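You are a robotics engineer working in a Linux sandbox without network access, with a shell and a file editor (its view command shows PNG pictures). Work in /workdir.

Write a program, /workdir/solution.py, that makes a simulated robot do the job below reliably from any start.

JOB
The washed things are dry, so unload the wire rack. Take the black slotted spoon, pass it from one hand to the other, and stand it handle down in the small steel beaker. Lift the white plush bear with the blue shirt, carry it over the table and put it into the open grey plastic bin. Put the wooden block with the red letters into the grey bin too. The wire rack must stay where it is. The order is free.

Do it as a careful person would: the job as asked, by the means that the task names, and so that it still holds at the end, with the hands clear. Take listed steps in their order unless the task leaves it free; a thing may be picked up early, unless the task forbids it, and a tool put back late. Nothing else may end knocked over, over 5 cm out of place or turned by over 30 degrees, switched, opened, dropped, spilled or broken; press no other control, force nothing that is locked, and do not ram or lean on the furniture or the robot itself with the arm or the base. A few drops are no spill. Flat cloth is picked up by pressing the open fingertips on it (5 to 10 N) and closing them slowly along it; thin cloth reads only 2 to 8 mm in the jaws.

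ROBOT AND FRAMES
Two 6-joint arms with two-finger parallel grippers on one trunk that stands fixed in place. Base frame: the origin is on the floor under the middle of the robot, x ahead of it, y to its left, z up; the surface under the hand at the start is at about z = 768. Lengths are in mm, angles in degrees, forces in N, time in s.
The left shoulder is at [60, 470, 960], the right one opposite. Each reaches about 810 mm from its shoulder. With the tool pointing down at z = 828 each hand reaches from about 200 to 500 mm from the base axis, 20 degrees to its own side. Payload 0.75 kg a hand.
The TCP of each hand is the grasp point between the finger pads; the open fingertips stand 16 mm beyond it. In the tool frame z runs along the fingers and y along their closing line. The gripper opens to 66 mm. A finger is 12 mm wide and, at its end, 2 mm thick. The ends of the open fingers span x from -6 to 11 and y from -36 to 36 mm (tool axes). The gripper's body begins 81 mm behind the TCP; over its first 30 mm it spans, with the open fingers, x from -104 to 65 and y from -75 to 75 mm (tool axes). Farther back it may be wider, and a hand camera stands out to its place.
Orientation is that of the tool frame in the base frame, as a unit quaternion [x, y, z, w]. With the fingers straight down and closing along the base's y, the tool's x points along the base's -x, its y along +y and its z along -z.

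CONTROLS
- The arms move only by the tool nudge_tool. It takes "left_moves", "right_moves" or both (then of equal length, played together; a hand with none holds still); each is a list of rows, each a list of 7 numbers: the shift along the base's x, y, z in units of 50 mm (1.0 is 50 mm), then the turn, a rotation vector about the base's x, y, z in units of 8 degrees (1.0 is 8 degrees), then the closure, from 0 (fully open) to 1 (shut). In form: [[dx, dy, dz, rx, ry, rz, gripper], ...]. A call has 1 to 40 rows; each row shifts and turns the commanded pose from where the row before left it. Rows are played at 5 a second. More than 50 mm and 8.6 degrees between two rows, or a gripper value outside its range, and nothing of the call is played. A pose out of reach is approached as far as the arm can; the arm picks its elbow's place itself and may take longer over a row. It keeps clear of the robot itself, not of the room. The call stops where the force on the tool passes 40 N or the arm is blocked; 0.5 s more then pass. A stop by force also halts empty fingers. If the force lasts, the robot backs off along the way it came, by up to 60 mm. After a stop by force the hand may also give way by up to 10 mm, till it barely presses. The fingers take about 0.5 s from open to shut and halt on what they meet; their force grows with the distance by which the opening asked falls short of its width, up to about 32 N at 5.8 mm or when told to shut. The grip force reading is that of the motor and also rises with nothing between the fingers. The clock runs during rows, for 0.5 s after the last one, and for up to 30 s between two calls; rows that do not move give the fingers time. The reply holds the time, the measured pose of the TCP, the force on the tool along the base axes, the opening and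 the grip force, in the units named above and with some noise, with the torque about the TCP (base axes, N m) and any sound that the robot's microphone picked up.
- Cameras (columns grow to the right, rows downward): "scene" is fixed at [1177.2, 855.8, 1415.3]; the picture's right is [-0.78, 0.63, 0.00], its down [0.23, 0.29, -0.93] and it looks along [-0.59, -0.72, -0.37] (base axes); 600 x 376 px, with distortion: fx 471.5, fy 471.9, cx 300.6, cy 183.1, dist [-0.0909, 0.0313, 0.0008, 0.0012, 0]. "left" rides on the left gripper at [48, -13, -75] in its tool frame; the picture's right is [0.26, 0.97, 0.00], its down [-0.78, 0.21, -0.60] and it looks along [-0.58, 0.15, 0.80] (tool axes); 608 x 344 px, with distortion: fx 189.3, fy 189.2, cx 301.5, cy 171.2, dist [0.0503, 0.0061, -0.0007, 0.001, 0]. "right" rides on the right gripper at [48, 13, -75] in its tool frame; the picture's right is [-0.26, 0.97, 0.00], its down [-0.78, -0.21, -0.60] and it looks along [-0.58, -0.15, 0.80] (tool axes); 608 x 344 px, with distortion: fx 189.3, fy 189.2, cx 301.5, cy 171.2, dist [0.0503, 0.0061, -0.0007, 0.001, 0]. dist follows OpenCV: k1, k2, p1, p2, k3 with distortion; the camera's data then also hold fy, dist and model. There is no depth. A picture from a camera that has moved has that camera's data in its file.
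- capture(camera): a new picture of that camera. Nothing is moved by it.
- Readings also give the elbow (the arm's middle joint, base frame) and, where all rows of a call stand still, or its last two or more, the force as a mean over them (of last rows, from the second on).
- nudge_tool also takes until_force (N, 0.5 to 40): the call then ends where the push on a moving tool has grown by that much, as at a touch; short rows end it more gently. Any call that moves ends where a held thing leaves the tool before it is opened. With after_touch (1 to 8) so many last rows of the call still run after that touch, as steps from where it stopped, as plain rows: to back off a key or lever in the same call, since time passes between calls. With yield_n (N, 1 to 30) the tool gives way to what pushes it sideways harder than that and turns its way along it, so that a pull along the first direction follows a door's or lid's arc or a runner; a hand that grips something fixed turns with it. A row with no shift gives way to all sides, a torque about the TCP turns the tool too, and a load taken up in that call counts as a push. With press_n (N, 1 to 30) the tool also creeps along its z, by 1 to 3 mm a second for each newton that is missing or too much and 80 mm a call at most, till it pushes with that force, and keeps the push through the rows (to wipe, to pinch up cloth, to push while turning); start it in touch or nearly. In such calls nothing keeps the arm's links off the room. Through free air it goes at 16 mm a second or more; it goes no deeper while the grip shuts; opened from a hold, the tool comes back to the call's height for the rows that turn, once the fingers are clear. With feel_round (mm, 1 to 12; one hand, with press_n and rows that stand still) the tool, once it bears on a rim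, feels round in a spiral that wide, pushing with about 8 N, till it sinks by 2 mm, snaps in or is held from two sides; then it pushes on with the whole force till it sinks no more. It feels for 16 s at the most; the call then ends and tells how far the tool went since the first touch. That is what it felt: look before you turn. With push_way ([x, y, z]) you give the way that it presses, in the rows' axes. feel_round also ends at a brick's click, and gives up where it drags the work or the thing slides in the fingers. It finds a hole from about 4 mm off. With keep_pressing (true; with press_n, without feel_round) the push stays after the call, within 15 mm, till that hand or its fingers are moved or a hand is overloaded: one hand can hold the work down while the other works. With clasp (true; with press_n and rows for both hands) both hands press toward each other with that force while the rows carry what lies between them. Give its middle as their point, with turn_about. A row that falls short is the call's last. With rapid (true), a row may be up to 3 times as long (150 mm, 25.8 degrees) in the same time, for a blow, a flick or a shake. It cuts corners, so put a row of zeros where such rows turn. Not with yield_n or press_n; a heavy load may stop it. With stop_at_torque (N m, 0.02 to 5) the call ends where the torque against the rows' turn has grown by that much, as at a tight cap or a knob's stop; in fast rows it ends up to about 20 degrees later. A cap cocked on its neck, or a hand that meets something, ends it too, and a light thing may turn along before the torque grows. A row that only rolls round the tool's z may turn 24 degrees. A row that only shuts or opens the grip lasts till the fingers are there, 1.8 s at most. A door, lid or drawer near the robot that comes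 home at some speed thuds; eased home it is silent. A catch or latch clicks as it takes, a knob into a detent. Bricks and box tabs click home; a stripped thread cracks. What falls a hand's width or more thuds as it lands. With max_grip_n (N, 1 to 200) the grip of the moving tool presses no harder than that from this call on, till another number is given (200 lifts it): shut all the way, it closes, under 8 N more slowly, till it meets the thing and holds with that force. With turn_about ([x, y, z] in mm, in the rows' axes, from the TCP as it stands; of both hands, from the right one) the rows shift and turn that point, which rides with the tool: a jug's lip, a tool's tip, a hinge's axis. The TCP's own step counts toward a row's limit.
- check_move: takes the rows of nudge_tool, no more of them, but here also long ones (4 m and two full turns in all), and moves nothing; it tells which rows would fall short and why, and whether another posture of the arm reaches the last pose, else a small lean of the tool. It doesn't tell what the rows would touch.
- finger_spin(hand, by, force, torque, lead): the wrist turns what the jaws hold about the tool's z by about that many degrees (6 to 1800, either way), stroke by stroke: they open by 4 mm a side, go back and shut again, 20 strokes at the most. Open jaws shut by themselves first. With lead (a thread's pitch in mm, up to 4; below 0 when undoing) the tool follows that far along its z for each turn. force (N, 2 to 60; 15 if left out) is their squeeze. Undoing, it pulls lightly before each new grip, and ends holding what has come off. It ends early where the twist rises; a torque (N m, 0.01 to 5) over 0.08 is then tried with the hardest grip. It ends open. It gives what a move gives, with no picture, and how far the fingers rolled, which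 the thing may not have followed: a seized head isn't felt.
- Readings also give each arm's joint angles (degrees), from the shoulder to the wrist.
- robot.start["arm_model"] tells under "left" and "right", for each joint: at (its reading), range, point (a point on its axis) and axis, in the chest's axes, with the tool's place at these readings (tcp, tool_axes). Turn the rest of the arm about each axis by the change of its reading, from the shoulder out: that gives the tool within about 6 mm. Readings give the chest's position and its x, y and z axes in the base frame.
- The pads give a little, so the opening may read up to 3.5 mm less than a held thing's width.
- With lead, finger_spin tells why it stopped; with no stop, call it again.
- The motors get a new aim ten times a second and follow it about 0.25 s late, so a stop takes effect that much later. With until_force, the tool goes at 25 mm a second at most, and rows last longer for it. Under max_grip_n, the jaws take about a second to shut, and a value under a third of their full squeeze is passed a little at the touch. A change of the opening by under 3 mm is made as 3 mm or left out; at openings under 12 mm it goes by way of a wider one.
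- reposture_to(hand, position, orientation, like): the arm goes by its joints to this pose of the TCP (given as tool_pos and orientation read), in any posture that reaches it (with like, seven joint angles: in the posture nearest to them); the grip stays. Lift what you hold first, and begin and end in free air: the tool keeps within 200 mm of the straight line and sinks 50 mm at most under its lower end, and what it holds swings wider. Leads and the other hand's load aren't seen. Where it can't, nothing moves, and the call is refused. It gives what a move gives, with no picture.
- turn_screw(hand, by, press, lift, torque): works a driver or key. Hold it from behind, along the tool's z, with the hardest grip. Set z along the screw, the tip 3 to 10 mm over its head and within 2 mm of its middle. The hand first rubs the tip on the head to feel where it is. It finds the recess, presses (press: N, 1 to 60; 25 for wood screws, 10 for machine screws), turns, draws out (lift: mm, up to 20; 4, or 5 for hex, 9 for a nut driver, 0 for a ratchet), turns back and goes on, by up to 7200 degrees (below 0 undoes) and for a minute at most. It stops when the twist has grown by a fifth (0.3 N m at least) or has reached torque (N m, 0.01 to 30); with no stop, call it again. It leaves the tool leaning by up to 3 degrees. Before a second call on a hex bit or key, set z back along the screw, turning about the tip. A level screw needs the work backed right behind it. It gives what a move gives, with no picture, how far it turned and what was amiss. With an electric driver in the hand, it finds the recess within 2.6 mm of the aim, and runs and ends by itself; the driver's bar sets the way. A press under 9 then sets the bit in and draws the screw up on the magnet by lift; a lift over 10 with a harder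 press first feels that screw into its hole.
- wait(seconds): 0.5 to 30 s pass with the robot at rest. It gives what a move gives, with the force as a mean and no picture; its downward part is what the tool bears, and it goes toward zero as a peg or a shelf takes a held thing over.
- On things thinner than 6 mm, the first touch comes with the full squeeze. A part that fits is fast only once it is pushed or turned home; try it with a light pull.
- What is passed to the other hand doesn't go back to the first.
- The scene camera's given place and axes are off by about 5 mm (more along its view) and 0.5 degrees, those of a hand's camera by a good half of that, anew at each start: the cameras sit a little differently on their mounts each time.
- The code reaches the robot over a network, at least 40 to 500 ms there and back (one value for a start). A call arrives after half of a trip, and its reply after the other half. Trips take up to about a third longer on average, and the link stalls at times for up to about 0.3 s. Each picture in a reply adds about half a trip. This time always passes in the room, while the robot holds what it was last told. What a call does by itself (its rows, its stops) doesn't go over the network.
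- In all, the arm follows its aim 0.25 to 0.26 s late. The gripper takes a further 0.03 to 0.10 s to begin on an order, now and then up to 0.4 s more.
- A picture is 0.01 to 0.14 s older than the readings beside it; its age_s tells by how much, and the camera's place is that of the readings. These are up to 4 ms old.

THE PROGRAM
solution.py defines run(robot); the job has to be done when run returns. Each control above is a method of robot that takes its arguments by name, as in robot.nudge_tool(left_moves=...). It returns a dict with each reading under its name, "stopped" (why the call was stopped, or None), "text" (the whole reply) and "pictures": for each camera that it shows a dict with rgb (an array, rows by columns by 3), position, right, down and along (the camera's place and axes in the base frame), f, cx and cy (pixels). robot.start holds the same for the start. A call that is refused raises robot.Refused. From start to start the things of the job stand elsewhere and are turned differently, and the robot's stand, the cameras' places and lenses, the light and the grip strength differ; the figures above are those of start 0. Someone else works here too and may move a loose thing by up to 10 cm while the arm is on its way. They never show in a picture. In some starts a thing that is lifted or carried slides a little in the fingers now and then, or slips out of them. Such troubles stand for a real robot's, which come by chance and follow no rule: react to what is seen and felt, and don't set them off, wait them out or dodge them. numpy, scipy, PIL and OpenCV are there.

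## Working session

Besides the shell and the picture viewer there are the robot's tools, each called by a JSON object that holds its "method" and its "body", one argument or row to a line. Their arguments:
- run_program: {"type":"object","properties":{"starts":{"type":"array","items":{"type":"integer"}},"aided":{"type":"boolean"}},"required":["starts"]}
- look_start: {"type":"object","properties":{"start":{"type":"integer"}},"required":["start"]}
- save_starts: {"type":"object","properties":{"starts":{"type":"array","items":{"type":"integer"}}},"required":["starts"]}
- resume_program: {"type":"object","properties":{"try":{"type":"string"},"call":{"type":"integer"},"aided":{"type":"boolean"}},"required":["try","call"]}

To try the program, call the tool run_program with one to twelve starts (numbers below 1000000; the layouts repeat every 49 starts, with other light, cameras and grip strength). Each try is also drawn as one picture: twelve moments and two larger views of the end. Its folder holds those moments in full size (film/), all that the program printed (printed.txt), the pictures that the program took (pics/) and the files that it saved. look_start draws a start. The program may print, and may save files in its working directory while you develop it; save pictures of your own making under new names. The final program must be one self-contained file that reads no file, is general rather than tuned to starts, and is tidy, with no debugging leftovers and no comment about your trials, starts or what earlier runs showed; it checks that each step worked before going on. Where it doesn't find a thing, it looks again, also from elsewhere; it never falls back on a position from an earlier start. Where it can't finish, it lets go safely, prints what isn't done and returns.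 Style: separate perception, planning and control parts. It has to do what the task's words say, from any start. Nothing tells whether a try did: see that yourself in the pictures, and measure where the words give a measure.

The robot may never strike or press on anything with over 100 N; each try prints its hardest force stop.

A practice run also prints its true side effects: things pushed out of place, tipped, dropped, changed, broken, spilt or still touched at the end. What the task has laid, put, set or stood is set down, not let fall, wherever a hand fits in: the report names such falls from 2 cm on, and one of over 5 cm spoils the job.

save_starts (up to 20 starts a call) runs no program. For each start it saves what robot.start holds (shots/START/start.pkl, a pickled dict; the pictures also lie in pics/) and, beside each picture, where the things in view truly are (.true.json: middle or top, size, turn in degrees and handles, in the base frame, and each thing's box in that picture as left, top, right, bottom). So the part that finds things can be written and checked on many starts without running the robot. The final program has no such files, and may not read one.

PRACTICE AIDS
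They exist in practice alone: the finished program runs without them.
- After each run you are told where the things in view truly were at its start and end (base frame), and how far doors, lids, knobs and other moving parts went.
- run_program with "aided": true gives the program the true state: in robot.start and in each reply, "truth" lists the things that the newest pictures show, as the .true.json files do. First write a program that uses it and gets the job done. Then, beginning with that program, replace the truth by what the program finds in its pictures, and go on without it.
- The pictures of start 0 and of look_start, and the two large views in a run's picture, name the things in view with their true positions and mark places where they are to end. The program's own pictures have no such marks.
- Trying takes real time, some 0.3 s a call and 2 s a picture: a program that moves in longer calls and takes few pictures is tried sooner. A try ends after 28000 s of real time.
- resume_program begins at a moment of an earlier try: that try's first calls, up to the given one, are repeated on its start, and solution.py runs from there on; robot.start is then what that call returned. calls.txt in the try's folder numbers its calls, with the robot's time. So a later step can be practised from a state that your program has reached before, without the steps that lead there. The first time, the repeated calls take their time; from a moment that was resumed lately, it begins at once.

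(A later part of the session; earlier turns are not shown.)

{"method": "run_program", "body": {
  "starts": [14,15,16,17,18,19],
  "aided": true
}}

```text
start 14: the program ran to its end; ended at 222 s after 122 calls; force stops 0; side effects: none; picture: runs/016_start14/film.png
truly, at the start (base frame, mm): slotted spoon middle [291.0, -146.0, 779.0], turned -84.0 degrees; steel beaker top [448.0, 190.0, 771.0], turned -153.0 degrees; plush toy middle [476.0, -224.0, 802.0]; grey toy bin top [534.0, -492.0, 772.0], turned -78.0 degrees; letter block middle [482.0, -85.0, 785.0], turned -90.0 degrees; wire rack middle [422.0, -165.0, 823.0], turned -91.0 degrees; steel beaker middle [448.0, 190.0, 818.0], turned -153.0 degrees
truly, at the end (base frame, mm): slotted spoon middle [433.0, 203.0, 870.0], turned 101.0 degrees; steel beaker top [448.0, 190.0, 771.0], turned -153.0 degrees; plush toy middle [528.0, -481.0, 801.0]; steel beaker middle [448.0, 190.0, 818.0], turned -153.0 degrees; wire rack middle [422.0, -165.0, 823.0], turned -91.0 degrees; latch of network plug A middle [760.0, 242.0, 782.0], turned to -0.0 degrees (shut 0.0, open 4.0); network plug A middle [761.0, 243.0, 774.0], turned 110.0 degrees
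truly, parts that move: latch of network plug A turns from 0 (shut) to 4 (open) degrees: -0 at the start, -0 to -0 on the way, -0 at the end
rr [ 3.6 -0.1  0.2 -0.1]
  [78 153s] confirm spoon c 0.62 s 0.86 v 1.00 sure [ 299.4 -146.2  780.8] err [ 3.1  0.2 -0.9 -0.3]
  [79 156s] eased right [ 0.1 -0.1 -0.2  0.   0.4 -0.2] F [4.5 3.2 6. ]
  [80 158s] took right width 9.9 [-53.6   0.   21.1]
  [82 164s] take the spoon over left cost 0.1 gap 40 [-34  67  99 -95  43  31] z [ 17 -92 -35]
  [86 173s] held spoon c 0.75 s 0.66 v 0.63 fits [398.6  16.1 968.3] err [-0.9  5.6 -2.1 -0.8] change [-3.3 -4.4  1.3] tip [39.1  0.2  0.9] tilt 55/58
  [90 182s] eased left [ 0.1  0.1  0.1 -1.4  0.9 -0.9] F [-11.5  10.   -0.2]
  [92 184s] took left width 2.1 [15.7 16.  79.2]
  [97 188s] held spoon c 0.95 s 0.72 v 0.70 fits [399.1  10.9 967. ] err [-1.1  2.3 -3.4 -0.9] change [2.9 0.9 9.8] tip [ 32.9  28.4 181.6] tilt 56/57
  [97 188s] reach the beaker left cost 0.3 gap 40 [-32  65  81 -12  61  23] z [  9 -27 -96]
  [102 197s] hint beaker c 0.99 s 1.00 v 0.94 sure [448.3 187.4 868. ] err [-2.5 -1.4  0.   0. ]
  [102 197s] held spoon c 0.96 s 0.61 v 0.64 fits [ 470.5  237.4 1015. ] err [ 1.   6.  -4.1 82.6] change [ 0.5 -0.1 -0.3] tip [ 34.2  28.3 184.3] tilt 6/5
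  [104 201s] eased left [ 0.1 -0.2 -0.   1.1  0.1 -0. ] F [ 19.8 -11.3   9.6]
  [106 201s] hint beaker c 0.99 s 1.00 v 0.94 sure [448.5 188.  868. ] err [-2.3 -0.8  0.   0. ]
  [106 201s] held spoon c 0.73 s 0.74 v 0.81 sure [438.4 195.2 992.9] err [  0.9   5.6   1.  110.5] change [-0.4  0.1  0. ] tip [ 33.9  28.3 181. ] tilt 6/5
  [106 201s] held spoon c 0.80 s 0.76 v 0.82 sure [437.8 194.9 991.1] err [  0.1   5.4  -0.7 127.5] change [-3.3 -0.3 -6.9] tip [ 35.8  30.8 182.1] tilt 6/5
  [109 206s] eased left [ 0.  -0.3 -0.1 -1.  -0.3  1.4] F [-11.1   5.9  -4.5]
  [111 206s] hint beaker c 0.99 s 1.00 v 0.94 sure [448.2 187.8 868. ] err [-2.6 -1.   0.   0. ]
  [111 206s] held spoon c 0.76 s 0.67 v 0.81 sure [437.6 195.8 992. ] err [  0.1   6.2  -0.9 117.1] change [-0.2  0.4 -0.5] tip [ 36.8  31.1 180.9] tilt 6/6
  [113 210s] eased left [ 0.1  0.5  0.3  1.3  1.2 -3.6] F [ 6.7 -3.3  7.2]
  [114 213s] eased left [-0.4 -0.2 -0.  -0.5  1.3  4.5] F [ 3.5 -0.8  7.7]
  [115 215s] eased left [ 0.1  0.1 -0.  -0.9  0.3 -0.3] F [ 5.  -1.4  7.1]
  [116 215s] hint beaker c 0.97 s 1.00 v 0.95 sure [449.1 187.3 868. ] err [-1.7 -1.6  0.   0. ]
    [117] TRUTH slotted spoon [442.0, 188.0, 877.0] -> [433.0, 203.0, 870.0] 101.0 21
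  [122 222s] stands spoon c 1.00 s 1.00 v 0.43 fits [432.4 208.7 864.9] err [ -5.1  10.2  -2.6 105.3]
  [122 222s] second 0.84519285
All done.
cpu 24 s

start 15: the program ran to its end; ended at 215 s after 112 calls; force stops 0; side effects: none; picture: runs/016_start15/film.png
truly, at the start (base frame, mm): slotted spoon middle [291.0, -96.0, 779.0], turned -84.0 degrees; steel beaker top [496.0, 195.0, 771.0], turned 10.0 degrees; plush toy middle [476.0, -174.0, 802.0]; grey toy bin top [379.0, -474.0, 772.0], turned 11.0 degrees; letter block middle [482.0, -35.0, 785.0], turned -90.0 degrees; wire rack middle [422.0, -115.0, 823.0], turned -91.0 degrees; steel beaker middle [496.0, 195.0, 818.0], turned 10.0 degrees; grey toy bin middle [379.0, -474.0, 805.0], turned 11.0 degrees
truly, at the end (base frame, mm): slotted spoon middle [485.0, 210.0, 874.0], turned -174.0 degrees; steel beaker top [496.0, 195.0, 771.0], turned 10.0 degrees; plush toy middle [386.0, -476.0, 801.0]; steel beaker middle [496.0, 195.0, 818.0], turned 10.0 degrees; wire rack middle [422.0, -115.0, 823.0], turned -91.0 degrees; network plug A middle [761.0, 293.0, 774.0], turned 110.0 degrees
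truly, parts that move: latch of network plug A turns from 0 (shut) to 4 (open) degrees: -0 at the start, -0 to -0 on the way, -0 at the end
t block c 0.60 s 0.88 v 1.00 sure [ 300.3 -519.6  787.3] err [ 3.1 -2.4 -1.7  0.6]
  [68 145s] spot spoon c 0.73 s 0.91 v 1.00 sure [ 298.9 -103.4  782.3] err [4.  0.4 0.4 0.2]
  [68 145s] take the spoon right cost 0.0 gap 21 [  51   37   67    3   67 -143] z [-14  -2 -99]
  [71 151s] confirm spoon c 0.55 s 1.07 v 1.00 fits [ 300.6 -103.6  784.3] err [ 5.7  0.2  2.5 -0.2]
  [74 154s] confirm spoon c 0.59 s 0.86 v 1.00 fits [ 301.2 -103.4  784.5] err [6.3 0.4 2.6 0.7]
  [75 158s] eased right [-0.1 -0.1 -0.2  0.1 -1.6  0.6] F [5.4 4.  5.2]
  [76 159s] took right width 10.2 [-52.2   0.   18.9]
  [77 164s] take the spoon over left cost 0.1 gap 40 [-32  67  99 -94  46  27] z [ 17 -92 -35]
  [81 173s] held spoon c 0.58 s 0.66 v 0.62 fits [405.8  23.8 959.5] err [ 1.1  3.  -2.1 -3. ] change [ 2.5 -5.3  2.4] tip [38.4  1.1 -3.2] tilt 58/58
  [81 173s] held spoon c 0.57 s 0.66 v 0.62 fits [406.8  23.6 957.3] err [ 2.4  2.8 -4.4 -3.9] change [ 8.1 -3.5  1.4] tip [39.3  1.5 -4.4] tilt 60/58
  [85 182s] eased left [ 0.1 -0.1 -0.2 -1.   1.7 -2. ] F [-11.4   8.5   1.2]
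  [87 184s] took left width 2.2 [16.7 16.  78.7]
  [92 188s] held spoon c 0.94 s 0.73 v 0.70 fits [404.2  23.  959.2] err [-1.3  2.1 -1.5  2.2] change [ 3.2 -0.6  8.7] tip [ 33.3  26.9 177.1] tilt 60/60
  [92 188s] reach the beaker left cost 0.3 gap 40 [-31  58  72  -2  60 -43] z [ 25 -16 -96]
  [98 197s] hint beaker c 0.99 s 1.00 v 0.99 sure [494.3 188.2 868. ] err [-1.   0.6  0.   0. ]
  [98 197s] held spoon c 0.98 s 0.61 v 0.62 fits [ 473.8  254.8 1009.7] err [-2.5  4.5 -0.5 55.1] change [ 0.6 -0.1  4.8] tip [ 33.4  27.6 177.2] tilt 6/6
  [100 201s] eased left [-0.1 -0.2 -0.3 -1.  -2.1 -0.5] F [-8.8  5.  -2.3]
  [102 201s] hint beaker c 0.99 s 1.00 v 0.99 sure [493.8 189.3 868. ] err [-1.5  1.7  0.   0. ]
  [102 201s] held spoon c 0.88 s 0.67 v 0.78 fits [482.6 192.7 988. ] err [-3.   4.3 -1.1 49.5] change [-0.2  0.1  0.3] tip [ 34.   28.1 178.1] tilt 6/6
  [103 204s] eased left [-0.  -0.3 -0.1  1.  -0.4  3.6] F [ 3.9 -3.5  6.8]
  [104 207s] eased left [-0.2 -0.2  0.2 -0.4  0.2  1.2] F [ 2.7 -2.3  7.1]
  [105 209s] eased left [ 0.   0.3  0.1  0.5 -0.3  0.5] F [ 2.4 -1.6  6.9]
  [106 209s] hint beaker c 0.99 s 1.00 v 0.98 sure [492.7 189.8 868. ] err [-2.6  2.2  0.   0. ]
    [107] TRUTH slotted spoon [494.0, 197.0, 878.0] -> [485.0, 210.0, 874.0] -174.0 14
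  [112 214s] stands spoon c 1.00 s 1.00 v 0.39 fits [490.8 208.3 867.3] err [ 5.2  8.3 -3.4 23. ]
  [112 214s] second 0.99754685
All done.
cpu 24 s

start 16: the program ran to its end; ended at 249 s after 116 calls; force stops 0; side effects: none; picture: runs/016_start16/film.png
truly, at the start (base frame, mm): slotted spoon middle [341.0, -96.0, 779.0], turned -84.0 degrees; steel beaker top [413.0, 142.0, 771.0], turned -33.0 degrees; plush toy middle [526.0, -174.0, 802.0]; letter block middle [532.0, -35.0, 785.0], turned -90.0 degrees; steel beaker middle [413.0, 142.0, 818.0], turned -33.0 degrees; wire rack middle [472.0, -115.0, 823.0], turned -91.0 degrees; grey toy bin middle [522.0, -527.0, 805.0], turned -153.0 degrees
truly, at the end (base frame, mm): slotted spoon middle [396.0, 155.0, 868.0], turned 46.0 degrees; steel beaker top [413.0, 142.0, 771.0], turned -33.0 degrees; plush toy middle [526.0, -508.0, 801.0]; steel beaker middle [413.0, 142.0, 818.0], turned -33.0 degrees; wire rack middle [472.0, -115.0, 823.0], turned -91.0 degrees
 s 0.89 v 1.00 sure [345.5 -99.1 780.2] err [ 0.9 -0.4 -1.8 -1.9]
  [69 162s] spot beaker c 0.91 s 1.00 v 1.00 sure [410.3 138.3 868. ] err [-2.5 -1.1  0.   0. ]
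  [69 162s] take the spoon right cost 0.2 gap 19 [  47   33   60    4   67 -144] z [-14   4 -99]
  [71 168s] confirm spoon c 0.59 s 0.92 v 1.00 fits [351.4 -99.3 782.3] err [ 6.7 -0.8  0.4  0.7]
  [74 172s] confirm spoon c 0.68 s 0.95 v 1.00 sure [349.7 -99.  782.9] err [ 4.9 -0.5  1.1 -0. ]
  [76 177s] eased right [-0.1 -0.1 -0.1 -0.6 -0.7 -1.2] F [5.  4.9 4.4]
  [77 179s] took right width 9.6 [-52.    0.   17.7]
  [79 185s] take the spoon over left cost 0.2 gap 40 [-32  67  99 -96  44  34] z [ 17 -92 -35]
  [83 195s] held spoon c 0.57 s 0.65 v 0.62 fits [400.   16.2 944.5] err [ 2.3  3.3 -6.3 -4.3] change [ 8.  -1.2 -0.8] tip [39.5  0.7 -7. ] tilt 60/57
  [83 195s] held spoon c 0.55 s 0.65 v 0.62 fits [401.1  16.2 942.7] err [ 3.5  3.2 -8.1 -5.3] change [ 9.1  0.3 -0.2] tip [40.   1.3 -8.3] tilt 62/57
  [87 206s] eased left [ 0.1 -0.1 -0.2  0.3  0.7 -2.6] F [-12.4  10.2   1.9]
  [89 209s] took left width 2.2 [18.  16.  78.1]
  [94 214s] held spoon c 0.91 s 0.61 v 0.60 fits [399.5  16.3 945.5] err [-0.4  1.4 -2.5  4.9] change [ 1.6 -1.8 -3.9] tip [ 34.3  24.7 175.4] tilt 62/63
  [94 214s] reach the beaker left cost 0.3 gap 40 [-39  62  80 -12  60  17] z [  9 -26 -96]
  [100 223s] hint beaker c 0.98 s 1.00 v 1.00 sure [411.  139.5 868. ] err [-1.8  0.   0.   0. ]
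  [100 223s] held spoon c 0.87 s 0.59 v 0.79 fits [ 441.4  184.4 1010.2] err [  0.9   4.6   0.2 101.9] change [ 0.2 -0.1  1.8] tip [ 34.2  25.1 174.9] tilt 6/5
  [102 228s] eased left [ 0.  -0.4 -0.1 -1.2 -0.9 -0.1] F [ 17.5 -15.    8.3]
  [104 228s] hint beaker c 0.98 s 1.00 v 1.00 sure [410.9 137.9 868. ] err [-1.8 -1.5  0.   0. ]
  [104 228s] held spoon c 0.84 s 0.71 v 0.78 fits [401.2 147.3 990.8] err [  0.5   4.6   2.8 101.1] change [-0.3 -0.2 -0.9] tip [ 33.1  25.5 173.5] tilt 6/5
  [107 235s] eased left [-0.2 -0.2 -0.   0.8  0.8 -1. ] F [-4.3  4.1  0.7]
  [108 238s] eased left [ 0.1 -0.   0.4  0.5  0.7  2. ] F [ 3.4 -1.3  7. ]
  [109 241s] eased left [-0.1 -0.   0.3 -0.7 -0.3  1.4] F [ 4.5 -2.9 12.5]
  [110 241s] hint beaker c 0.96 s 1.00 v 1.00 sure [411.5 138.4 868. ] err [-1.3 -1.   0.   0. ]
    [111] TRUTH slotted spoon [407.0, 141.0, 876.0] -> [396.0, 155.0, 868.0] 46.0 22
  [116 247s] stands spoon c 1.00 s 0.97 v 0.40 fits [391.5 145.3 865.6] err [  -7.1   -5.3    0.5 -168.7]
  [116 247s] second 0.8312094
All done.
cpu 24 s

start 17: the program ran to its end; ended at 238 s after 118 calls; force stops 0; side effects: none; picture: runs/016_start17/film.png
truly, at the start (base frame, mm): slotted spoon middle [291.0, -96.0, 779.0], turned -84.0 degrees; steel beaker top [426.0, 132.0, 771.0], turned -98.0 degrees; plush toy middle [476.0, -174.0, 802.0]; grey toy bin top [349.0, -536.0, 772.0], turned 106.0 degrees; letter block middle [482.0, -35.0, 785.0], turned -90.0 degrees; steel beaker middle [426.0, 132.0, 818.0], turned -98.0 degrees; wire rack middle [422.0, -115.0, 823.0], turned -91.0 degrees; grey toy bin middle [349.0, -536.0, 805.0], turned 106.0 degrees
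truly, at the end (base frame, mm): slotted spoon middle [405.0, 140.0, 869.0], turned 70.0 degrees; steel beaker top [426.0, 132.0, 771.0], turned -98.0 degrees; plush toy middle [364.0, -547.0, 802.0]; steel beaker middle [426.0, 132.0, 818.0], turned -98.0 degrees; wire rack middle [422.0, -115.0, 823.0], turned -91.0 degrees
truly, parts that move: latch of network plug A turns from 0 (shut) to 4 (open) degrees: -0 at the start, -0 to -0 on the way, -0 at the end
 [ 382.6 -565.   799. ] err [ 24.5 -17.   -3.  -48. ]
  [72 165s] spot block c 0.06 s 1.08 v 1.00 NO [ 347.7 -342.9  784.9] err [ 50.5 124.   -4.1 -38.1]
  [72 165s] take the spoon right cost 0.0 gap 19 [  49   38   68    7   66 -134] z [-14  -2 -99]
  [74 174s] confirm spoon c 0.67 s 0.89 v 1.00 sure [295.4 -96.1 785.6] err [ 6.5  0.7  3.8 -0.3]
  [76 176s] confirm spoon c 0.58 s 0.86 v 1.00 fits [297.  -96.  785.5] err [ 8.   0.8  3.7 -0.4]
  [77 179s] eased right [ 0.1  0.1 -0.1  0.4 -1.  -0.6] F [4.1 5.  5.5]
  [78 181s] took right width 9.8 [-53.3   0.   17.8]
  [80 187s] take the spoon over left cost 0.1 gap 40 [-33  66  99 -95  42  29] z [ 17 -92 -35]
  [84 196s] held spoon c 0.76 s 0.66 v 0.62 fits [402.5  14.6 948.8] err [ 1.3  0.  -2.6  0.7] change [ 6.  -5.9  0.5] tip [37.8  1.1 -4.3] tilt 55/56
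  [88 204s] eased left [ 0.2 -0.1 -0.2 -0.8 -0.3 -0.4] F [-11.9   9.8   0.1]
  [90 206s] took left width 2.4 [16.1 16.  78. ]
  [95 210s] held spoon c 0.84 s 0.62 v 0.65 fits [403.1  13.5 949.3] err [-0.3 -0.  -4.2  6. ] change [ 2.  -2.1 -1.5] tip [ 30.5  28.1 175.9] tilt 57/57
  [95 210s] reach the beaker left cost 0.3 gap 40 [-40  60  76 -10  60   9] z [  8 -25 -96]
  [101 217s] hint beaker c 0.97 s 1.00 v 1.00 sure [418.3 126.8 868. ] err [-2.4 -4.2  0.   0. ]
  [101 217s] held spoon c 0.87 s 0.59 v 0.81 sure [ 451.2  179.5 1008.9] err [ 2.5  5.4 -3.1 93.6] change [ 0.2 -1.9 -2.1] tip [ 26.5  25.4 179.1] tilt 7/8
  [104 222s] eased left [ 0.5  0.4 -0.  -0.2  0.5 -4.4] F [ 7.8 -6.2 -1.5]
  [106 222s] hint beaker c 0.96 s 1.00 v 0.99 sure [419.8 127.3 868. ] err [-0.9 -3.7  0.   0. ]
  [106 222s] held spoon c 0.91 s 0.66 v 0.78 fits [410.1 135.5 984.9] err [  2.5   5.2  -2.1 102.9] change [-0.4 -2.4 -0.2] tip [ 20.1  26.3 179.8] tilt 8/8
    [107] stopped: stopped in row 2 (left hand): the force on the tool changed by as much as was asked; the commanded pose now lies on the row's line, as far along as th
  [109 227s] eased left [-0.1 -0.  -0.2 -0.5  0.4 -0.5] F [-5.4  4.1  1.2]
  [110 229s] eased left [-0.1  0.1  0.3  0.8 -0.1  1.9] F [ 2.3 -2.5  6.7]
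  [111 232s] eased left [ 0.1  0.1  0.2 -0.2  1.1 -0.6] F [ 0.9 -2.5  6.7]
  [112 232s] hint beaker c 0.95 s 1.00 v 0.99 sure [419.2 127.6 868. ] err [-1.5 -3.4  0.   0. ]
    [113] TRUTH slotted spoon [421.0, 129.0, 879.0] -> [405.0, 140.0, 869.0] 70.0 21
  [118 238s] stands spoon c 1.00 s 1.00 v 0.41 fits [393.7 131.5 869.5] err [ -8.6  -6.    3.8 171.1]
  [118 238s] second 0.9109819
All done.
cpu 23 s

start 18: the program ran to its end; ended at 216 s after 113 calls; force stops 0; side effects: none; picture: runs/016_start18/film.png
truly, at the start (base frame, mm): slotted spoon middle [291.0, -96.0, 779.0], turned -84.0 degrees; steel beaker top [456.0, 104.0, 771.0], turned -152.0 degrees; plush toy middle [476.0, -174.0, 802.0]; grey toy bin top [335.0, -489.0, 772.0], turned 92.0 degrees; letter block middle [482.0, -35.0, 785.0], turned -90.0 degrees; steel beaker middle [456.0, 104.0, 818.0], turned -152.0 degrees; wire rack middle [422.0, -115.0, 823.0], turned -91.0 degrees; grey toy bin middle [335.0, -489.0, 805.0], turned 92.0 degrees
truly, at the end (base frame, mm): slotted spoon middle [443.0, 121.0, 868.0], turned 29.0 degrees; steel beaker top [456.0, 104.0, 771.0], turned -152.0 degrees; plush toy middle [336.0, -473.0, 801.0]; grey toy bin top [335.0, -489.0, 772.0], turned 92.0 degrees; letter block middle [352.0, -573.0, 789.0], turned 174.0 degrees; steel beaker middle [456.0, 104.0, 818.0], turned -152.0 degrees; wire rack middle [422.0, -115.0, 823.0], turned -91.0 degrees; network plug A middle [761.0, 293.0, 774.0], turned 110.0 degrees
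 spot block c 0.81 s 0.88 v 1.00 sure [ 349.  -579.2  784.6] err [ 2.3 -4.6 -4.4  1. ]
  [72 150s] spot spoon c 0.72 s 0.91 v 1.00 sure [297.  -96.8 781.3] err [ 4.4 -0.1 -0.5  0. ]
  [72 150s] take the spoon right cost 0.1 gap 20 [  50   37   68    5   66 -134] z [-14  -1 -99]
  [75 155s] confirm spoon c 0.57 s 1.07 v 1.00 fits [296.6 -96.5 780.8] err [ 4.   0.2 -0.9 -0.4]
  [77 157s] confirm spoon c 0.56 s 0.99 v 1.00 fits [296.8 -96.3 781. ] err [ 4.1  0.4 -0.7  0.1]
  [78 161s] eased right [ 0.2 -0.3  0.1 -1.1 -1.   1.1] F [3.4 3.8 6. ]
  [79 162s] took right width 10.0 [-51.5   0.   22.6]
  [80 167s] take the spoon over left cost 0.2 gap 40 [-35  68 102 -95  39  34] z [ 17 -92 -35]
  [84 176s] held spoon c 0.70 s 0.66 v 0.62 fits [404.3  17.6 961.8] err [ 0.6  1.9 -0.8 -1.9] change [-1.6 -4.5  2.2] tip [40.4  0.3  0.2] tilt 59/61
  [84 176s] held spoon c 0.73 s 0.66 v 0.64 fits [404.4  18.1 961.6] err [ 0.6  2.5 -1.  -1.8] change [-2.7 -5.1  2.5] tip [40.4  0.1  1.8] tilt 58/61
  [88 184s] eased left [ 0.4  0.1 -0.  -0.3  0.8 -2. ] F [-11.2   9.7   1.6]
  [90 186s] took left width 2.2 [16.6 16.  78.3]
  [95 190s] held spoon c 0.92 s 0.77 v 0.72 fits [401.2  15.2 961.4] err [-2.7  0.6 -2.3  1.1] change [ 1.8 -1.4  1.7] tip [ 34.6  27.1 177.3] tilt 60/61
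  [95 190s] reach the beaker left cost 0.4 gap 40 [-42  54  67  -2  58 -26] z [ 19 -23 -96]
  [100 199s] hint beaker c 0.99 s 1.00 v 1.00 sure [452.8 102.6 868. ] err [-2.6  0.8  0.   0. ]
  [100 199s] held spoon c 0.96 s 0.56 v 0.56 fits [ 458.5  166.3 1010.8] err [-3.3  5.9 -0.3 62.6] change [-0.5 -2.4 -1. ] tip [ 31.8  28.3 177. ] tilt 8/7
  [101 202s] eased left [ 0.  -0.2  0.1 -1.2  1.7  1.7] F [-17.   16.3 -10.5]
  [103 202s] hint beaker c 0.99 s 1.00 v 1.00 sure [453.1 102.7 868. ] err [-2.4  0.9  0.   0. ]
  [103 202s] held spoon c 0.77 s 0.75 v 0.80 fits [443.2 112.5 993. ] err [-3.1  4.9  0.9 68. ] change [-0.1  0.6  1.1] tip [ 31.5  28.  176.1] tilt 6/5
  [104 205s] eased left [ 0.2  0.  -0.4  1.1 -1.2 -0.7] F [ 6.6 -4.4  6.6]
  [105 208s] eased left [0.  0.  0.3 0.1 0.5 0.2] F [1.2 0.2 4.3]
  [106 210s] eased left [-0.1 -0.3  0.7 -0.2  0.7  3.9] F [ 2.7 -1.8  6. ]
  [107 210s] hint beaker c 0.97 s 1.00 v 1.00 sure [453.  102.9 868. ] err [-2.4  1.2  0.   0. ]
    [108] TRUTH slotted spoon [453.0, 106.0, 879.0] -> [443.0, 121.0, 868.0] 26.0 22
  [113 216s] stands spoon c 1.00 s 1.00 v 0.39 fits [450.4 126.3 862.1] err [  6.5  10.5  -2.9 174.7]
  [113 216s] second 0.9994207
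All done.
cpu 23 s

start 19: the program ran to its end; ended at 228 s after 118 calls; force stops 0; side effects: none; picture: runs/016_start19/film.png
truly, at the start (base frame, mm): slotted spoon middle [341.0, -46.0, 779.0], turned -84.0 degrees; steel beaker top [532.0, 281.0, 771.0], turned -99.0 degrees; plush toy middle [526.0, -124.0, 802.0]; grey toy bin top [472.0, -423.0, 772.0], turned 46.0 degrees; letter block middle [532.0, 15.0, 785.0], turned -90.0 degrees; wire rack middle [472.0, -65.0, 823.0], turned -91.0 degrees; steel beaker middle [532.0, 281.0, 818.0], turned -99.0 degrees; grey toy bin middle [472.0, -423.0, 805.0], turned 46.0 degrees
truly, at the end (base frame, mm): slotted spoon middle [515.0, 288.0, 870.0], turned 171.0 degrees; steel beaker top [532.0, 281.0, 771.0], turned -99.0 degrees; plush toy middle [469.0, -404.0, 801.0]; steel beaker middle [532.0, 281.0, 818.0], turned -99.0 degrees; wire rack middle [472.0, -65.0, 823.0], turned -91.0 degrees; latch of network plug A middle [809.0, 343.0, 782.0], turned to -0.0 degrees (shut 0.0, open 4.0); network plug A middle [811.0, 343.0, 774.0], turned 110.0 degrees
truly, parts that move: latch of network plug A turns from 0 (shut) to 4 (open) degrees: -0 at the start, -0 to -0 on the way, -0 at the end
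 spoon c 0.76 s 0.89 v 1.00 sure [347.6 -54.6 780.9] err [ 1.4 -0.5 -1.  -1.8]
  [71 148s] spot beaker c 0.89 s 1.00 v 1.00 sure [535.  269.1 868. ] err [-2.4 -1.5  0.   0. ]
  [71 148s] take the spoon right cost 0.7 gap 10 [  49   32   56    8   63 -134] z [   0    5 -100]
  [74 154s] confirm spoon c 0.53 s 1.05 v 1.00 fits [350.8 -54.8 782.2] err [ 4.6 -0.8  0.3 -0.2]
  [76 156s] confirm spoon c 0.62 s 1.03 v 1.00 sure [350.  -55.  782.4] err [ 3.8 -1.   0.5 -0.2]
  [79 162s] eased right [-0.   0.2 -0.3  0.1 -0.3 -0. ] F [-13.3 -15.7   1.9]
  [80 164s] took right width 9.9 [-53.    0.   12.1]
  [82 170s] take the spoon over left cost 0.1 gap 40 [-33  67 100 -93  45  31] z [ 17 -92 -35]
  [86 180s] held spoon c 0.52 s 0.66 v 0.63 fits [395.4  13.4 950.9] err [ 1.3  2.7 -3.4 -4.1] change [14.5 -5.2 -2.5] tip [40.4 -0.5 -0.2] tilt 56/53
  [86 180s] held spoon c 0.58 s 0.69 v 0.67 fits [396.8  15.5 951.1] err [ 2.2  4.8 -2.9 -4.3] change [ 1.  -9.7  0. ] tip [39.5 -2.   8.8] tilt 51/53
  [90 190s] eased left [ 0.3  0.1  0.1  0.2  1.7 -1. ] F [-11.5   9.7  -0.8]
  [92 192s] took left width 2.2 [16.9 16.  78.2]
  [97 196s] held spoon c 0.88 s 0.80 v 0.73 fits [395.6  14.2 950.9] err [-0.2  0.5 -2.2  2.1] change [ 0.6 -1.7 -3.3] tip [ 34.   27.7 176.4] tilt 52/53
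  [97 196s] reach the beaker left cost 0.3 gap 40 [-21  59  73  -1  60 -32] z [ 27 -14 -95]
  [103 207s] hint beaker c 0.98 s 1.00 v 1.00 sure [534.5 269.3 868. ] err [-2.9 -1.2  0.   0. ]
  [103 207s] held spoon c 0.92 s 0.69 v 0.80 fits [ 510.1  330.7 1004.3] err [-2.9  5.9 -4.9 67.7] change [-0.2 -1.  -1.3] tip [ 33.9  28.3 178.6] tilt 6/6
  [105 212s] eased left [ 0.1 -0.4 -0.2  1.6 -0.2  1. ] F [-17.7   6.5  -9.2]
  [107 212s] hint beaker c 0.98 s 1.00 v 1.00 sure [534.7 269.8 868. ] err [-2.7 -0.8  0.   0. ]
  [107 212s] held spoon c 0.92 s 0.79 v 0.80 fits [524.9 274.7 992.8] err [-2.4  6.1 -2.3 67.7] change [-0.3 -0.   0.7] tip [ 33.1  28.9 176.2] tilt 6/6
  [109 216s] eased left [-0.2 -0.1  0.1  0.7 -1.7 -1. ] F [-5.5  1.9 -0.6]
  [110 219s] eased left [-0.2 -0.1  0.4 -0.6  1.4  3. ] F [ 3.  -2.4  7.7]
  [111 222s] eased left [0.1 0.3 0.2 0.  1.5 0. ] F [ 3.4 -0.9  7.5]
  [112 222s] hint beaker c 0.95 s 1.00 v 1.00 sure [534.6 269.4 868. ] err [-2.8 -1.1  0.   0. ]
    [113] TRUTH slotted spoon [526.0, 280.0, 878.0] -> [515.0, 288.0, 870.0] 171.0 21
  [118 227s] stands spoon c 1.00 s 1.00 v 0.40 fits [519.4 290.7 866.5] err [-3.9 14.8 -0.5 65.6]
  [118 227s] second 0.999838
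All done.
cpu 26 s
```

```bash
cd /workdir; for d in runs/016_*; do echo == $d; grep -n "TRUTH\|Trouble\|text\|NO \|rack moved\|stopped" $d/printed.txt | cut -c1-200; done
```

```text
== runs/016_start14
17:    [35] TRUTH plush toy [544.0, -483.0, 799.0] -> [539.0, -483.0, 801.0] None None
18:    [36] TRUTH plush toy [539.0, -483.0, 801.0] -> [529.0, -481.0, 802.0] None None
29:    [66] TRUTH letter block [529.0, -581.0, 792.0] -> [529.0, -579.0, 789.0] -170.0 0
57:    [117] TRUTH slotted spoon [442.0, 188.0, 877.0] -> [433.0, 203.0, 870.0] 101.0 21
== runs/016_start15
12:    [22] TRUTH plush toy [476.0, -174.0, 802.0] -> [477.0, -170.0, 800.0] None None
14:    [23] TRUTH plush toy [477.0, -170.0, 800.0] -> [480.0, -170.0, 802.0] None None
24:    [46] stopped: stopped in row 3 (right hand): the force on the tool changed by as much as was asked; the commanded pose now lies on the row's line, as far along as t
26:    [49] TRUTH letter block [482.0, -35.0, 785.0] -> [482.0, -32.0, 788.0] -86.0 9
54:    [107] TRUTH slotted spoon [494.0, 197.0, 878.0] -> [485.0, 210.0, 874.0] -174.0 14
== runs/016_start16
2:  [8 12s] hint block c 0.28 s 1.17 v 1.00 NO [533.9 -38.  782.5] err [ 1.7 -0.7 -2.5 -1.5]
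13:    [23] TRUTH plush toy [526.0, -174.0, 802.0] -> [528.0, -168.0, 800.0] None None
15:    [24] TRUTH plush toy [528.0, -168.0, 800.0] -> [531.0, -170.0, 801.0] None None
20:    [36] TRUTH plush toy [526.0, -508.0, 798.0] -> [527.0, -506.0, 801.0] None None
27:    [50] TRUTH letter block [532.0, -35.0, 785.0] -> [533.0, -32.0, 786.0] -88.0 5
56:    [111] TRUTH slotted spoon [407.0, 141.0, 876.0] -> [396.0, 155.0, 868.0] 46.0 22
== runs/016_start17
17:    [35] TRUTH plush toy [363.0, -547.0, 798.0] -> [367.0, -546.0, 801.0] None None
18:    [36] TRUTH plush toy [367.0, -546.0, 801.0] -> [363.0, -547.0, 801.0] None None
25:    [53] TRUTH letter block [482.0, -35.0, 785.0] -> [482.0, -31.0, 787.0] -89.0 6
30:    [65] TRUTH letter block [301.0, -463.0, 792.0] -> [303.0, -466.0, 789.0] 16.0 0
34:  [72 165s] spot block c 0.06 s 1.08 v 1.00 NO [ 347.7 -342.9  784.9] err [ 50.5 124.   -4.1 -38.1]
51:    [107] stopped: stopped in row 2 (left hand): the force on the tool changed by as much as was asked; the commanded pose now lies on the row's line, as far along as th
56:    [113] TRUTH slotted spoon [421.0, 129.0, 879.0] -> [405.0, 140.0, 869.0] 70.0 21
== runs/016_start18
12:    [23] TRUTH plush toy [476.0, -174.0, 802.0] -> [477.0, -170.0, 800.0] None None
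18:    [38] TRUTH plush toy [341.0, -474.0, 798.0] -> [339.0, -473.0, 801.0] None None
19:    [39] TRUTH plush toy [339.0, -473.0, 801.0] -> [336.0, -473.0, 801.0] None None
25:    [50] stopped: stopped in row 3 (right hand): the force on the tool changed by as much as was asked; the commanded pose now lies on the row's line, as far along as t
27:    [53] TRUTH letter block [482.0, -35.0, 785.0] -> [482.0, -30.0, 786.0] -90.0 3
32:    [65] TRUTH letter block [352.0, -575.0, 793.0] -> [352.0, -573.0, 789.0] 174.0 0
56:    [108] TRUTH slotted spoon [453.0, 106.0, 879.0] -> [443.0, 121.0, 868.0] 26.0 22
== runs/016_start19
2:  [8 10s] hint block c 0.25 s 1.09 v 1.00 NO [535.5   6.4 784.9] err [ 1.1  1.9 -0.1  3.5]
13:    [24] TRUTH plush toy [526.0, -124.0, 802.0] -> [529.0, -118.0, 800.0] None None
19:    [38] TRUTH plush toy [469.0, -404.0, 798.0] -> [469.0, -401.0, 801.0] None None
20:    [39] TRUTH plush toy [469.0, -401.0, 801.0] -> [469.0, -404.0, 801.0] None None
27:    [53] TRUTH letter block [532.0, 15.0, 785.0] -> [533.0, 17.0, 789.0] -84.0 17
32:    [64] TRUTH letter block [418.0, -496.0, 795.0] -> [418.0, -496.0, 789.0] 135.0 0
57:    [113] TRUTH slotted spoon [526.0, 280.0, 878.0] -> [515.0, 288.0, 870.0] 171.0 21
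```

View /workdir/runs/016_start17/film.png

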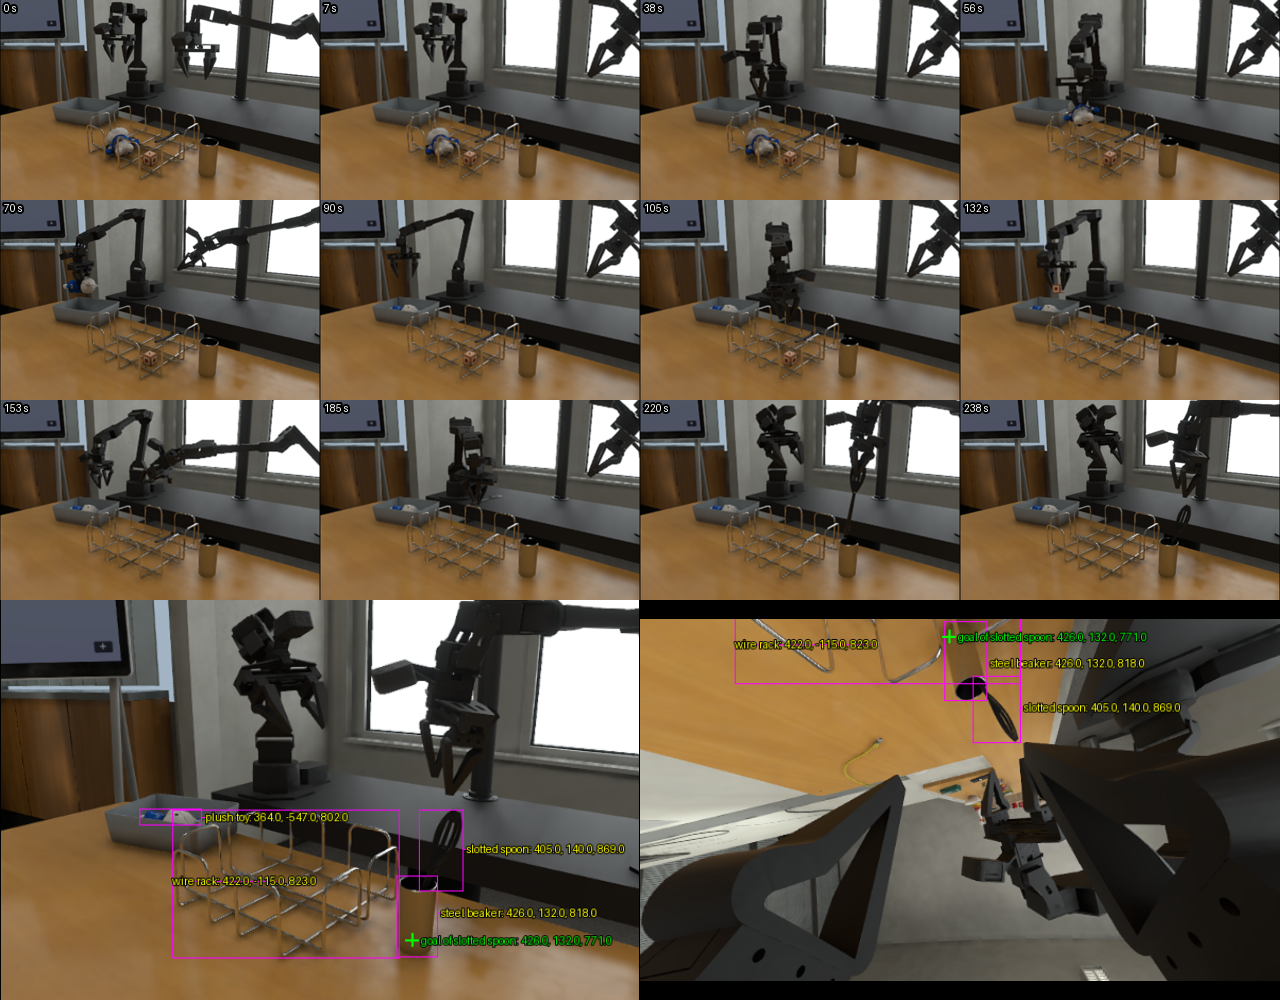

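{"method": "run_program", "body": {
  "starts": [20,21,22,23,24,25,26,27,28,29,30,31],
  "aided": true
}}

```text
start 20: the program ran to its end; ended at 224 s after 119 calls; force stops 0; side effects: none; picture: runs/017_start20/film.png
truly, at the start (base frame, mm): slotted spoon middle [291.0, -146.0, 779.0], turned -84.0 degrees; steel beaker top [387.0, 164.0, 771.0], turned -80.0 degrees; plush toy middle [476.0, -224.0, 802.0]; grey toy bin top [536.0, -536.0, 772.0], turned 96.0 degrees; letter block middle [482.0, -85.0, 785.0], turned -90.0 degrees; steel beaker middle [387.0, 164.0, 818.0], turned -80.0 degrees; wire rack middle [422.0, -165.0, 823.0], turned -91.0 degrees; grey toy bin middle [536.0, -536.0, 805.0], turned 96.0 degrees
truly, at the end (base frame, mm): slotted spoon middle [368.0, 174.0, 868.0], turned 58.0 degrees; steel beaker top [387.0, 164.0, 771.0], turned -80.0 degrees; plush toy middle [539.0, -519.0, 802.0]; letter block middle [541.0, -621.0, 789.0], turned -174.0 degrees; steel beaker middle [387.0, 164.0, 818.0], turned -80.0 degrees; wire rack middle [422.0, -165.0, 823.0], turned -91.0 degrees
truly, parts that move: latch of network plug A turns from 0 (shut) to 4 (open) degrees: -0 at the start, -0 to -0 on the way, -0 at the end
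] take the spoon right cost 0.0 gap 20 [  46   44   80    6   60 -143] z [-14  -2 -99]
  [77 157s] confirm spoon c 0.63 s 0.89 v 1.00 sure [ 292.  -158.7  784.2] err [ 6.3  0.2  2.3 -0.3]
  [79 159s] confirm spoon c 0.56 s 0.85 v 1.00 fits [ 293.1 -159.1  784.5] err [ 7.4 -0.2  2.6  0.2]
  [80 162s] eased right [-0.1 -0.1 -0.1 -0.7  0.3 -1.8] F [3.4 2.1 5.2]
  [81 164s] took right width 9.7 [-50.9   0.   16.4]
  [82 168s] take the spoon over left cost 0.1 gap 40 [-31  65  97 -90  47  27] z [ 17 -92 -35]
  [86 178s] held spoon c 0.73 s 0.61 v 0.60 fits [405.   21.2 979.8] err [ 1.7  1.3 -1.8 -1.7] change [ 0.2 -4.4  2.3] tip [ 36.8   0.3 -11.5] tilt 58/59
  [86 178s] held spoon c 0.74 s 0.66 v 0.63 fits [404.9  24.3 980.6] err [ 1.5  4.4 -0.7  0. ] change [-0.5 -7.2  1. ] tip [35.6 -2.1 -5. ] tilt 55/59
  [90 187s] eased left [ 0.2  0.3  0.2 -1.   0.6 -2.4] F [-11.    7.3   1.4]
  [92 189s] took left width 2.3 [15.4 16.  78.4]
  [97 194s] held spoon c 0.96 s 0.67 v 0.66 fits [404.1  21.7 977. ] err [-1.2  2.8 -2.6  3.4] change [ 2.  -1.2  3.6] tip [ 31.4  28.3 176.4] tilt 59/59
  [97 194s] reach the beaker left cost 0.3 gap 40 [-38  65  84 -12  66  38] z [  0 -25 -97]
  [102 202s] hint beaker c 0.97 s 1.00 v 1.00 sure [374.3 150.4 868. ] err [-2.7 -0.9  0.   0. ]
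  [102 202s] held spoon c 0.83 s 0.64 v 0.80 fits [ 415.9  180.2 1013.4] err [ 0.8  4.   0.4 97.7] change [-0.1 -4.4 -0.6] tip [ 20.3  28.6 178.9] tilt 9/9
  [105 207s] eased left [ 0.1 -0.2 -0.1 -0.5  0.1  1.3] F [ 2.5 -1.5 -6.8]
  [107 207s] hint beaker c 0.97 s 1.00 v 1.00 sure [374.2 151.8 868. ] err [-2.7  0.6  0.   0. ]
  [107 207s] held spoon c 0.84 s 0.66 v 0.77 fits [364.6 159.7 994.3] err [  0.3   3.4   4.4 127.6] change [-0.1 -0.  -0. ] tip [ 20.   28.2 175.3] tilt 6/6
    [108] stopped: stopped in row 2 (left hand): the force on the tool changed by as much as was asked; the commanded pose now lies on the row's line, as far along as th
  [109 212s] eased left [-0.7 -0.4 -0.2 -2.4  0.7  1.7] F [-1.3 -0.7 -3.6]
  [111 216s] eased left [-0.   0.1  0.3  0.4  1.2 -2.4] F [-5.   5.3  1.1]
  [112 218s] eased left [ 0.1 -0.2  0.2  1.  -0.2  3.1] F [ 3.3 -1.9 10.8]
  [113 218s] hint beaker c 0.96 s 1.00 v 1.00 sure [374.3 150.9 868. ] err [-2.6 -0.4  0.   0. ]
    [114] TRUTH slotted spoon [383.0, 165.0, 875.0] -> [368.0, 174.0, 868.0] 58.0 22
  [119 224s] stands spoon c 0.98 s 0.92 v 0.34 fits [352.1 156.4 865.5] err [  -8.8   -3.3    0.5 -173.9]
  [119 224s] second 0.9845193
All done.
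cpu 23 s

start 21: the program ran to its end; ended at 226 s after 117 calls; force stops 0; side effects: none; picture: runs/017_start21/film.png
truly, at the start (base frame, mm): slotted spoon middle [291.0, -46.0, 779.0], turned -84.0 degrees; steel beaker top [477.0, 204.0, 771.0], turned 35.0 degrees; plush toy middle [476.0, -124.0, 802.0]; grey toy bin top [341.0, -390.0, 772.0], turned -176.0 degrees; letter block middle [482.0, 15.0, 785.0], turned -90.0 degrees; wire rack middle [422.0, -65.0, 823.0], turned -91.0 degrees; steel beaker middle [477.0, 204.0, 818.0], turned 35.0 degrees; grey toy bin middle [341.0, -390.0, 805.0], turned -176.0 degrees
truly, at the end (base frame, mm): slotted spoon middle [456.0, 209.0, 869.0], turned 89.0 degrees; steel beaker top [477.0, 204.0, 771.0], turned 35.0 degrees; plush toy middle [353.0, -374.0, 801.0]; letter block middle [260.0, -376.0, 789.0], turned 97.0 degrees; steel beaker middle [477.0, 204.0, 818.0], turned 35.0 degrees; wire rack middle [422.0, -65.0, 823.0], turned -91.0 degrees; latch of network plug A middle [760.0, 342.0, 782.0], turned to -0.0 degrees (shut 0.0, open 4.0); network plug A middle [761.0, 343.0, 774.0], turned 110.0 degrees
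truly, parts that move: latch of network plug A turns from 0 (shut) to 4 (open) degrees: -0 at the start, -0 to -0 on the way, -0 at the end
.74 s 0.91 v 1.00 sure [282.7 -27.9 777.7] err [ 2.8  0.2 -4.2 -1.7]
  [71 148s] spot beaker c 0.96 s 1.00 v 1.00 sure [466.7 216.4 868. ] err [-2.2 -0.3  0.   0. ]
  [71 148s] take the spoon right cost 0.6 gap 20 [  50   31   55   12   73 -136] z [-14   5 -99]
  [73 154s] confirm spoon c 0.52 s 1.07 v 1.00 fits [282.5 -28.8 779.1] err [ 2.5 -0.8 -2.6 -0.2]
  [76 157s] confirm spoon c 0.71 s 0.86 v 1.00 sure [284.1 -28.7 780.7] err [ 4.1 -0.7 -1.1  0.3]
  [77 161s] eased right [-0.   0.2  0.3 -0.4  0.4  0.9] F [3.8 4.2 4.7]
  [78 162s] took right width 9.9 [-52.8   0.   22.4]
  [80 169s] take the spoon over left cost 0.1 gap 40 [-25  44  74 -94  65  29] z [ -8 -98 -19]
  [84 179s] held spoon c 0.69 s 0.66 v 0.64 fits [448.6  13.8 936.8] err [ 1.9  4.9 -1.4 -1. ] change [-4.2 -5.7  0.7] tip [37.  -1.9 -2.6] tilt 66/71
  [84 179s] held spoon c 0.68 s 0.66 v 0.63 fits [448.8  12.8 936.3] err [ 2.   3.9 -2.  -1.5] change [-4.2 -5.   1.3] tip [37.7 -1.4 -4. ] tilt 67/71
  [88 188s] eased left [ 0.2 -0.4 -0.7 -1.8  0.8  0.2] F [-14.9   9.    1.5]
  [90 190s] took left width 2.2 [16.5 16.  78.9]
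  [95 195s] held spoon c 0.88 s 0.75 v 0.72 fits [448.9  11.2 937.2] err [ 1.2  3.3 -4.1 -3.4] change [ 2.2  1.2 -3.2] tip [ 37.1  25.5 178.4] tilt 69/68
  [95 195s] reach the beaker left cost 0.3 gap 40 [-29  64  81 -13  58  20] z [ 14 -27 -95]
  [101 204s] hint beaker c 1.00 s 1.00 v 1.00 sure [468.3 214.9 868. ] err [-0.6 -1.9  0.   0. ]
  [101 204s] held spoon c 0.80 s 0.73 v 0.80 fits [ 494.2  265.6 1010.5] err [  4.3   7.   -1.4 102.4] change [ 0.6 -0.9  2.7] tip [ 37.1  25.1 180.5] tilt 7/6
  [102 207s] eased left [ 0.2 -0.3 -0.1 -0.8 -1.   0.7] F [ 18.8 -10.2   8.4]
  [104 207s] hint beaker c 0.99 s 1.00 v 1.00 sure [469. 215. 868.] err [ 0.1 -1.8  0.   0. ]
  [104 207s] held spoon c 0.93 s 0.73 v 0.80 fits [456.2 221.5 988.8] err [  2.4   7.   -2.1 107.2] change [-0.5 -0.2 -1. ] tip [ 38.1  25.6 181.8] tilt 6/5
  [107 213s] eased left [-0.1 -0.4 -0.  -0.6  0.4  1.9] F [-16.2   9.2  -7.3]
  [109 217s] eased left [ 0.  -0.   0.2  1.   0.6  0.4] F [ 2.6 -0.3  5.3]
  [110 220s] eased left [ 0.1  0.1  0.2  0.3  0.1 -0.6] F [ 2.7 -1.1  6.2]
  [111 220s] hint beaker c 0.97 s 1.00 v 1.00 sure [470.1 215.4 868. ] err [ 1.3 -1.4  0.   0. ]
    [112] TRUTH slotted spoon [471.0, 201.0, 879.0] -> [456.0, 209.0, 869.0] 89.0 22
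  [117 225s] stands spoon c 1.00 s 1.00 v 0.36 fits [448.3 211.2 865.6] err [ -2.7 -10.1  -0.2 161.8]
  [117 225s] second 0.99534506
All done.
cpu 24 s

start 22: the program ran to its end; ended at 210 s after 112 calls; force stops 0; side effects: none; picture: runs/017_start22/film.png
truly, at the start (base frame, mm): slotted spoon middle [291.0, -96.0, 779.0], turned -84.0 degrees; steel beaker top [456.0, 124.0, 771.0], turned 2.0 degrees; plush toy middle [476.0, -174.0, 802.0]; grey toy bin top [346.0, -526.0, 772.0], turned -48.0 degrees; letter block middle [482.0, -35.0, 785.0], turned -90.0 degrees; wire rack middle [422.0, -115.0, 823.0], turned -91.0 degrees; steel beaker middle [456.0, 124.0, 818.0], turned 2.0 degrees; grey toy bin middle [346.0, -526.0, 805.0], turned -48.0 degrees
truly, at the end (base frame, mm): slotted spoon middle [442.0, 141.0, 868.0], turned 37.0 degrees; steel beaker top [456.0, 124.0, 771.0], turned 2.0 degrees; plush toy middle [364.0, -529.0, 801.0]; steel beaker middle [456.0, 124.0, 818.0], turned 2.0 degrees; wire rack middle [422.0, -115.0, 823.0], turned -91.0 degrees; network plug A middle [761.0, 293.0, 774.0], turned 110.0 degrees
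s] spot block c 0.75 s 0.88 v 1.00 sure [ 303.1 -464.5  785.5] err [ 3.8 -3.6 -3.5  1.7]
  [70 143s] spot spoon c 0.78 s 0.89 v 0.95 sure [ 297.5 -101.5  783.6] err [4.  0.3 1.9 0.2]
  [70 143s] take the spoon right cost 0.1 gap 20 [  50   37   68    7   66 -144] z [-14  -2 -99]
  [73 149s] confirm spoon c 0.58 s 1.07 v 1.00 fits [ 298.6 -101.3  783.2] err [5.  0.6 1.5 0. ]
  [75 150s] confirm spoon c 0.52 s 0.97 v 1.00 fits [ 298.3 -100.9  783.3] err [ 4.8  1.   1.5 -0.5]
  [76 154s] eased right [ 0.2  0.1 -0.1  1.3  0.3 -0.3] F [4.1 2.6 5.4]
  [77 155s] took right width 9.6 [-54.7   0.   18.3]
  [78 160s] take the spoon over left cost 0.1 gap 40 [-36  67 100 -87  41  31] z [ 17 -92 -35]
  [82 169s] held spoon c 0.70 s 0.66 v 0.62 fits [403.3  16.8 959.1] err [ 1.2  1.5 -1.4 -2.5] change [-0.5 -6.   2.2] tip [38.7  0.4 -2.4] tilt 57/59
  [82 169s] held spoon c 0.73 s 0.66 v 0.63 fits [403.   17.7 959.6] err [ 0.9  2.4 -0.8 -1.8] change [-1.4 -7.2  1.8] tip [38.1 -0.4 -0.1] tilt 56/59
  [86 178s] eased left [ 0.3  0.1 -0.3  0.3  0.6 -2. ] F [-12.4  10.3   0.7]
  [88 180s] took left width 2.2 [16.6 16.  78.9]
  [93 183s] held spoon c 0.92 s 0.77 v 0.72 fits [401.8  16.4 960.1] err [-2.3  2.  -2.4  1.5] change [ 1.9 -1.2  4.3] tip [ 32.3  27.7 176.5] tilt 58/59
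  [93 183s] reach the beaker left cost 0.3 gap 40 [-42  56  70   3  58 -27] z [ 19 -22 -96]
  [98 192s] hint beaker c 0.98 s 1.00 v 1.00 sure [449.7 120.  868. ] err [-3.8  0.9  0.   0. ]
  [98 192s] held spoon c 0.92 s 0.61 v 0.66 fits [ 450.7  186.  1005.5] err [-3.2  5.1 -1.7 59. ] change [ 0.1 -1.6  2.7] tip [ 30.7  27.5 178.7] tilt 7/7
  [100 196s] eased left [ 0.2  0.2  0.3 -0.1  0.4  0.2] F [-17.6  16.3 -12.9]
  [102 196s] hint beaker c 0.97 s 1.00 v 1.00 sure [449.9 120.  868. ] err [-3.6  0.8  0.   0. ]
  [102 196s] held spoon c 0.90 s 0.61 v 0.81 sure [439.3 128.6 989.8] err [-3.9  3.7 -2.3 57.3] change [0.2 0.5 0.2] tip [ 32.   26.8 178.7] tilt 5/5
  [103 199s] eased left [ 0.   0.4  0.3  0.9 -1.   0. ] F [ 8.6 -7.3  8. ]
  [104 202s] eased left [-0.  -0.3 -0.  -0.5 -0.5  1. ] F [ 8.  -6.2  5.9]
  [105 204s] eased left [-0.3 -0.6 -0.5 -0.9 -0.8  4.5] F [ 4.  -3.9  6.7]
  [106 204s] hint beaker c 0.98 s 1.00 v 1.00 sure [450.1 120.2 868. ] err [-3.4  1.   0.   0. ]
    [107] TRUTH slotted spoon [452.0, 125.0, 883.0] -> [444.0, 141.0, 868.0] 21.0 22
  [112 209s] stands spoon c 1.00 s 1.00 v 0.39 fits [443.7 143.  866.8] err [  3.1  10.1   1.8 163.1]
  [112 209s] second 1.0
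All done.
cpu 23 s

start 23: the program ran to its end; ended at 229 s after 114 calls; force stops 0; side effects: none; picture: runs/017_start23/film.png
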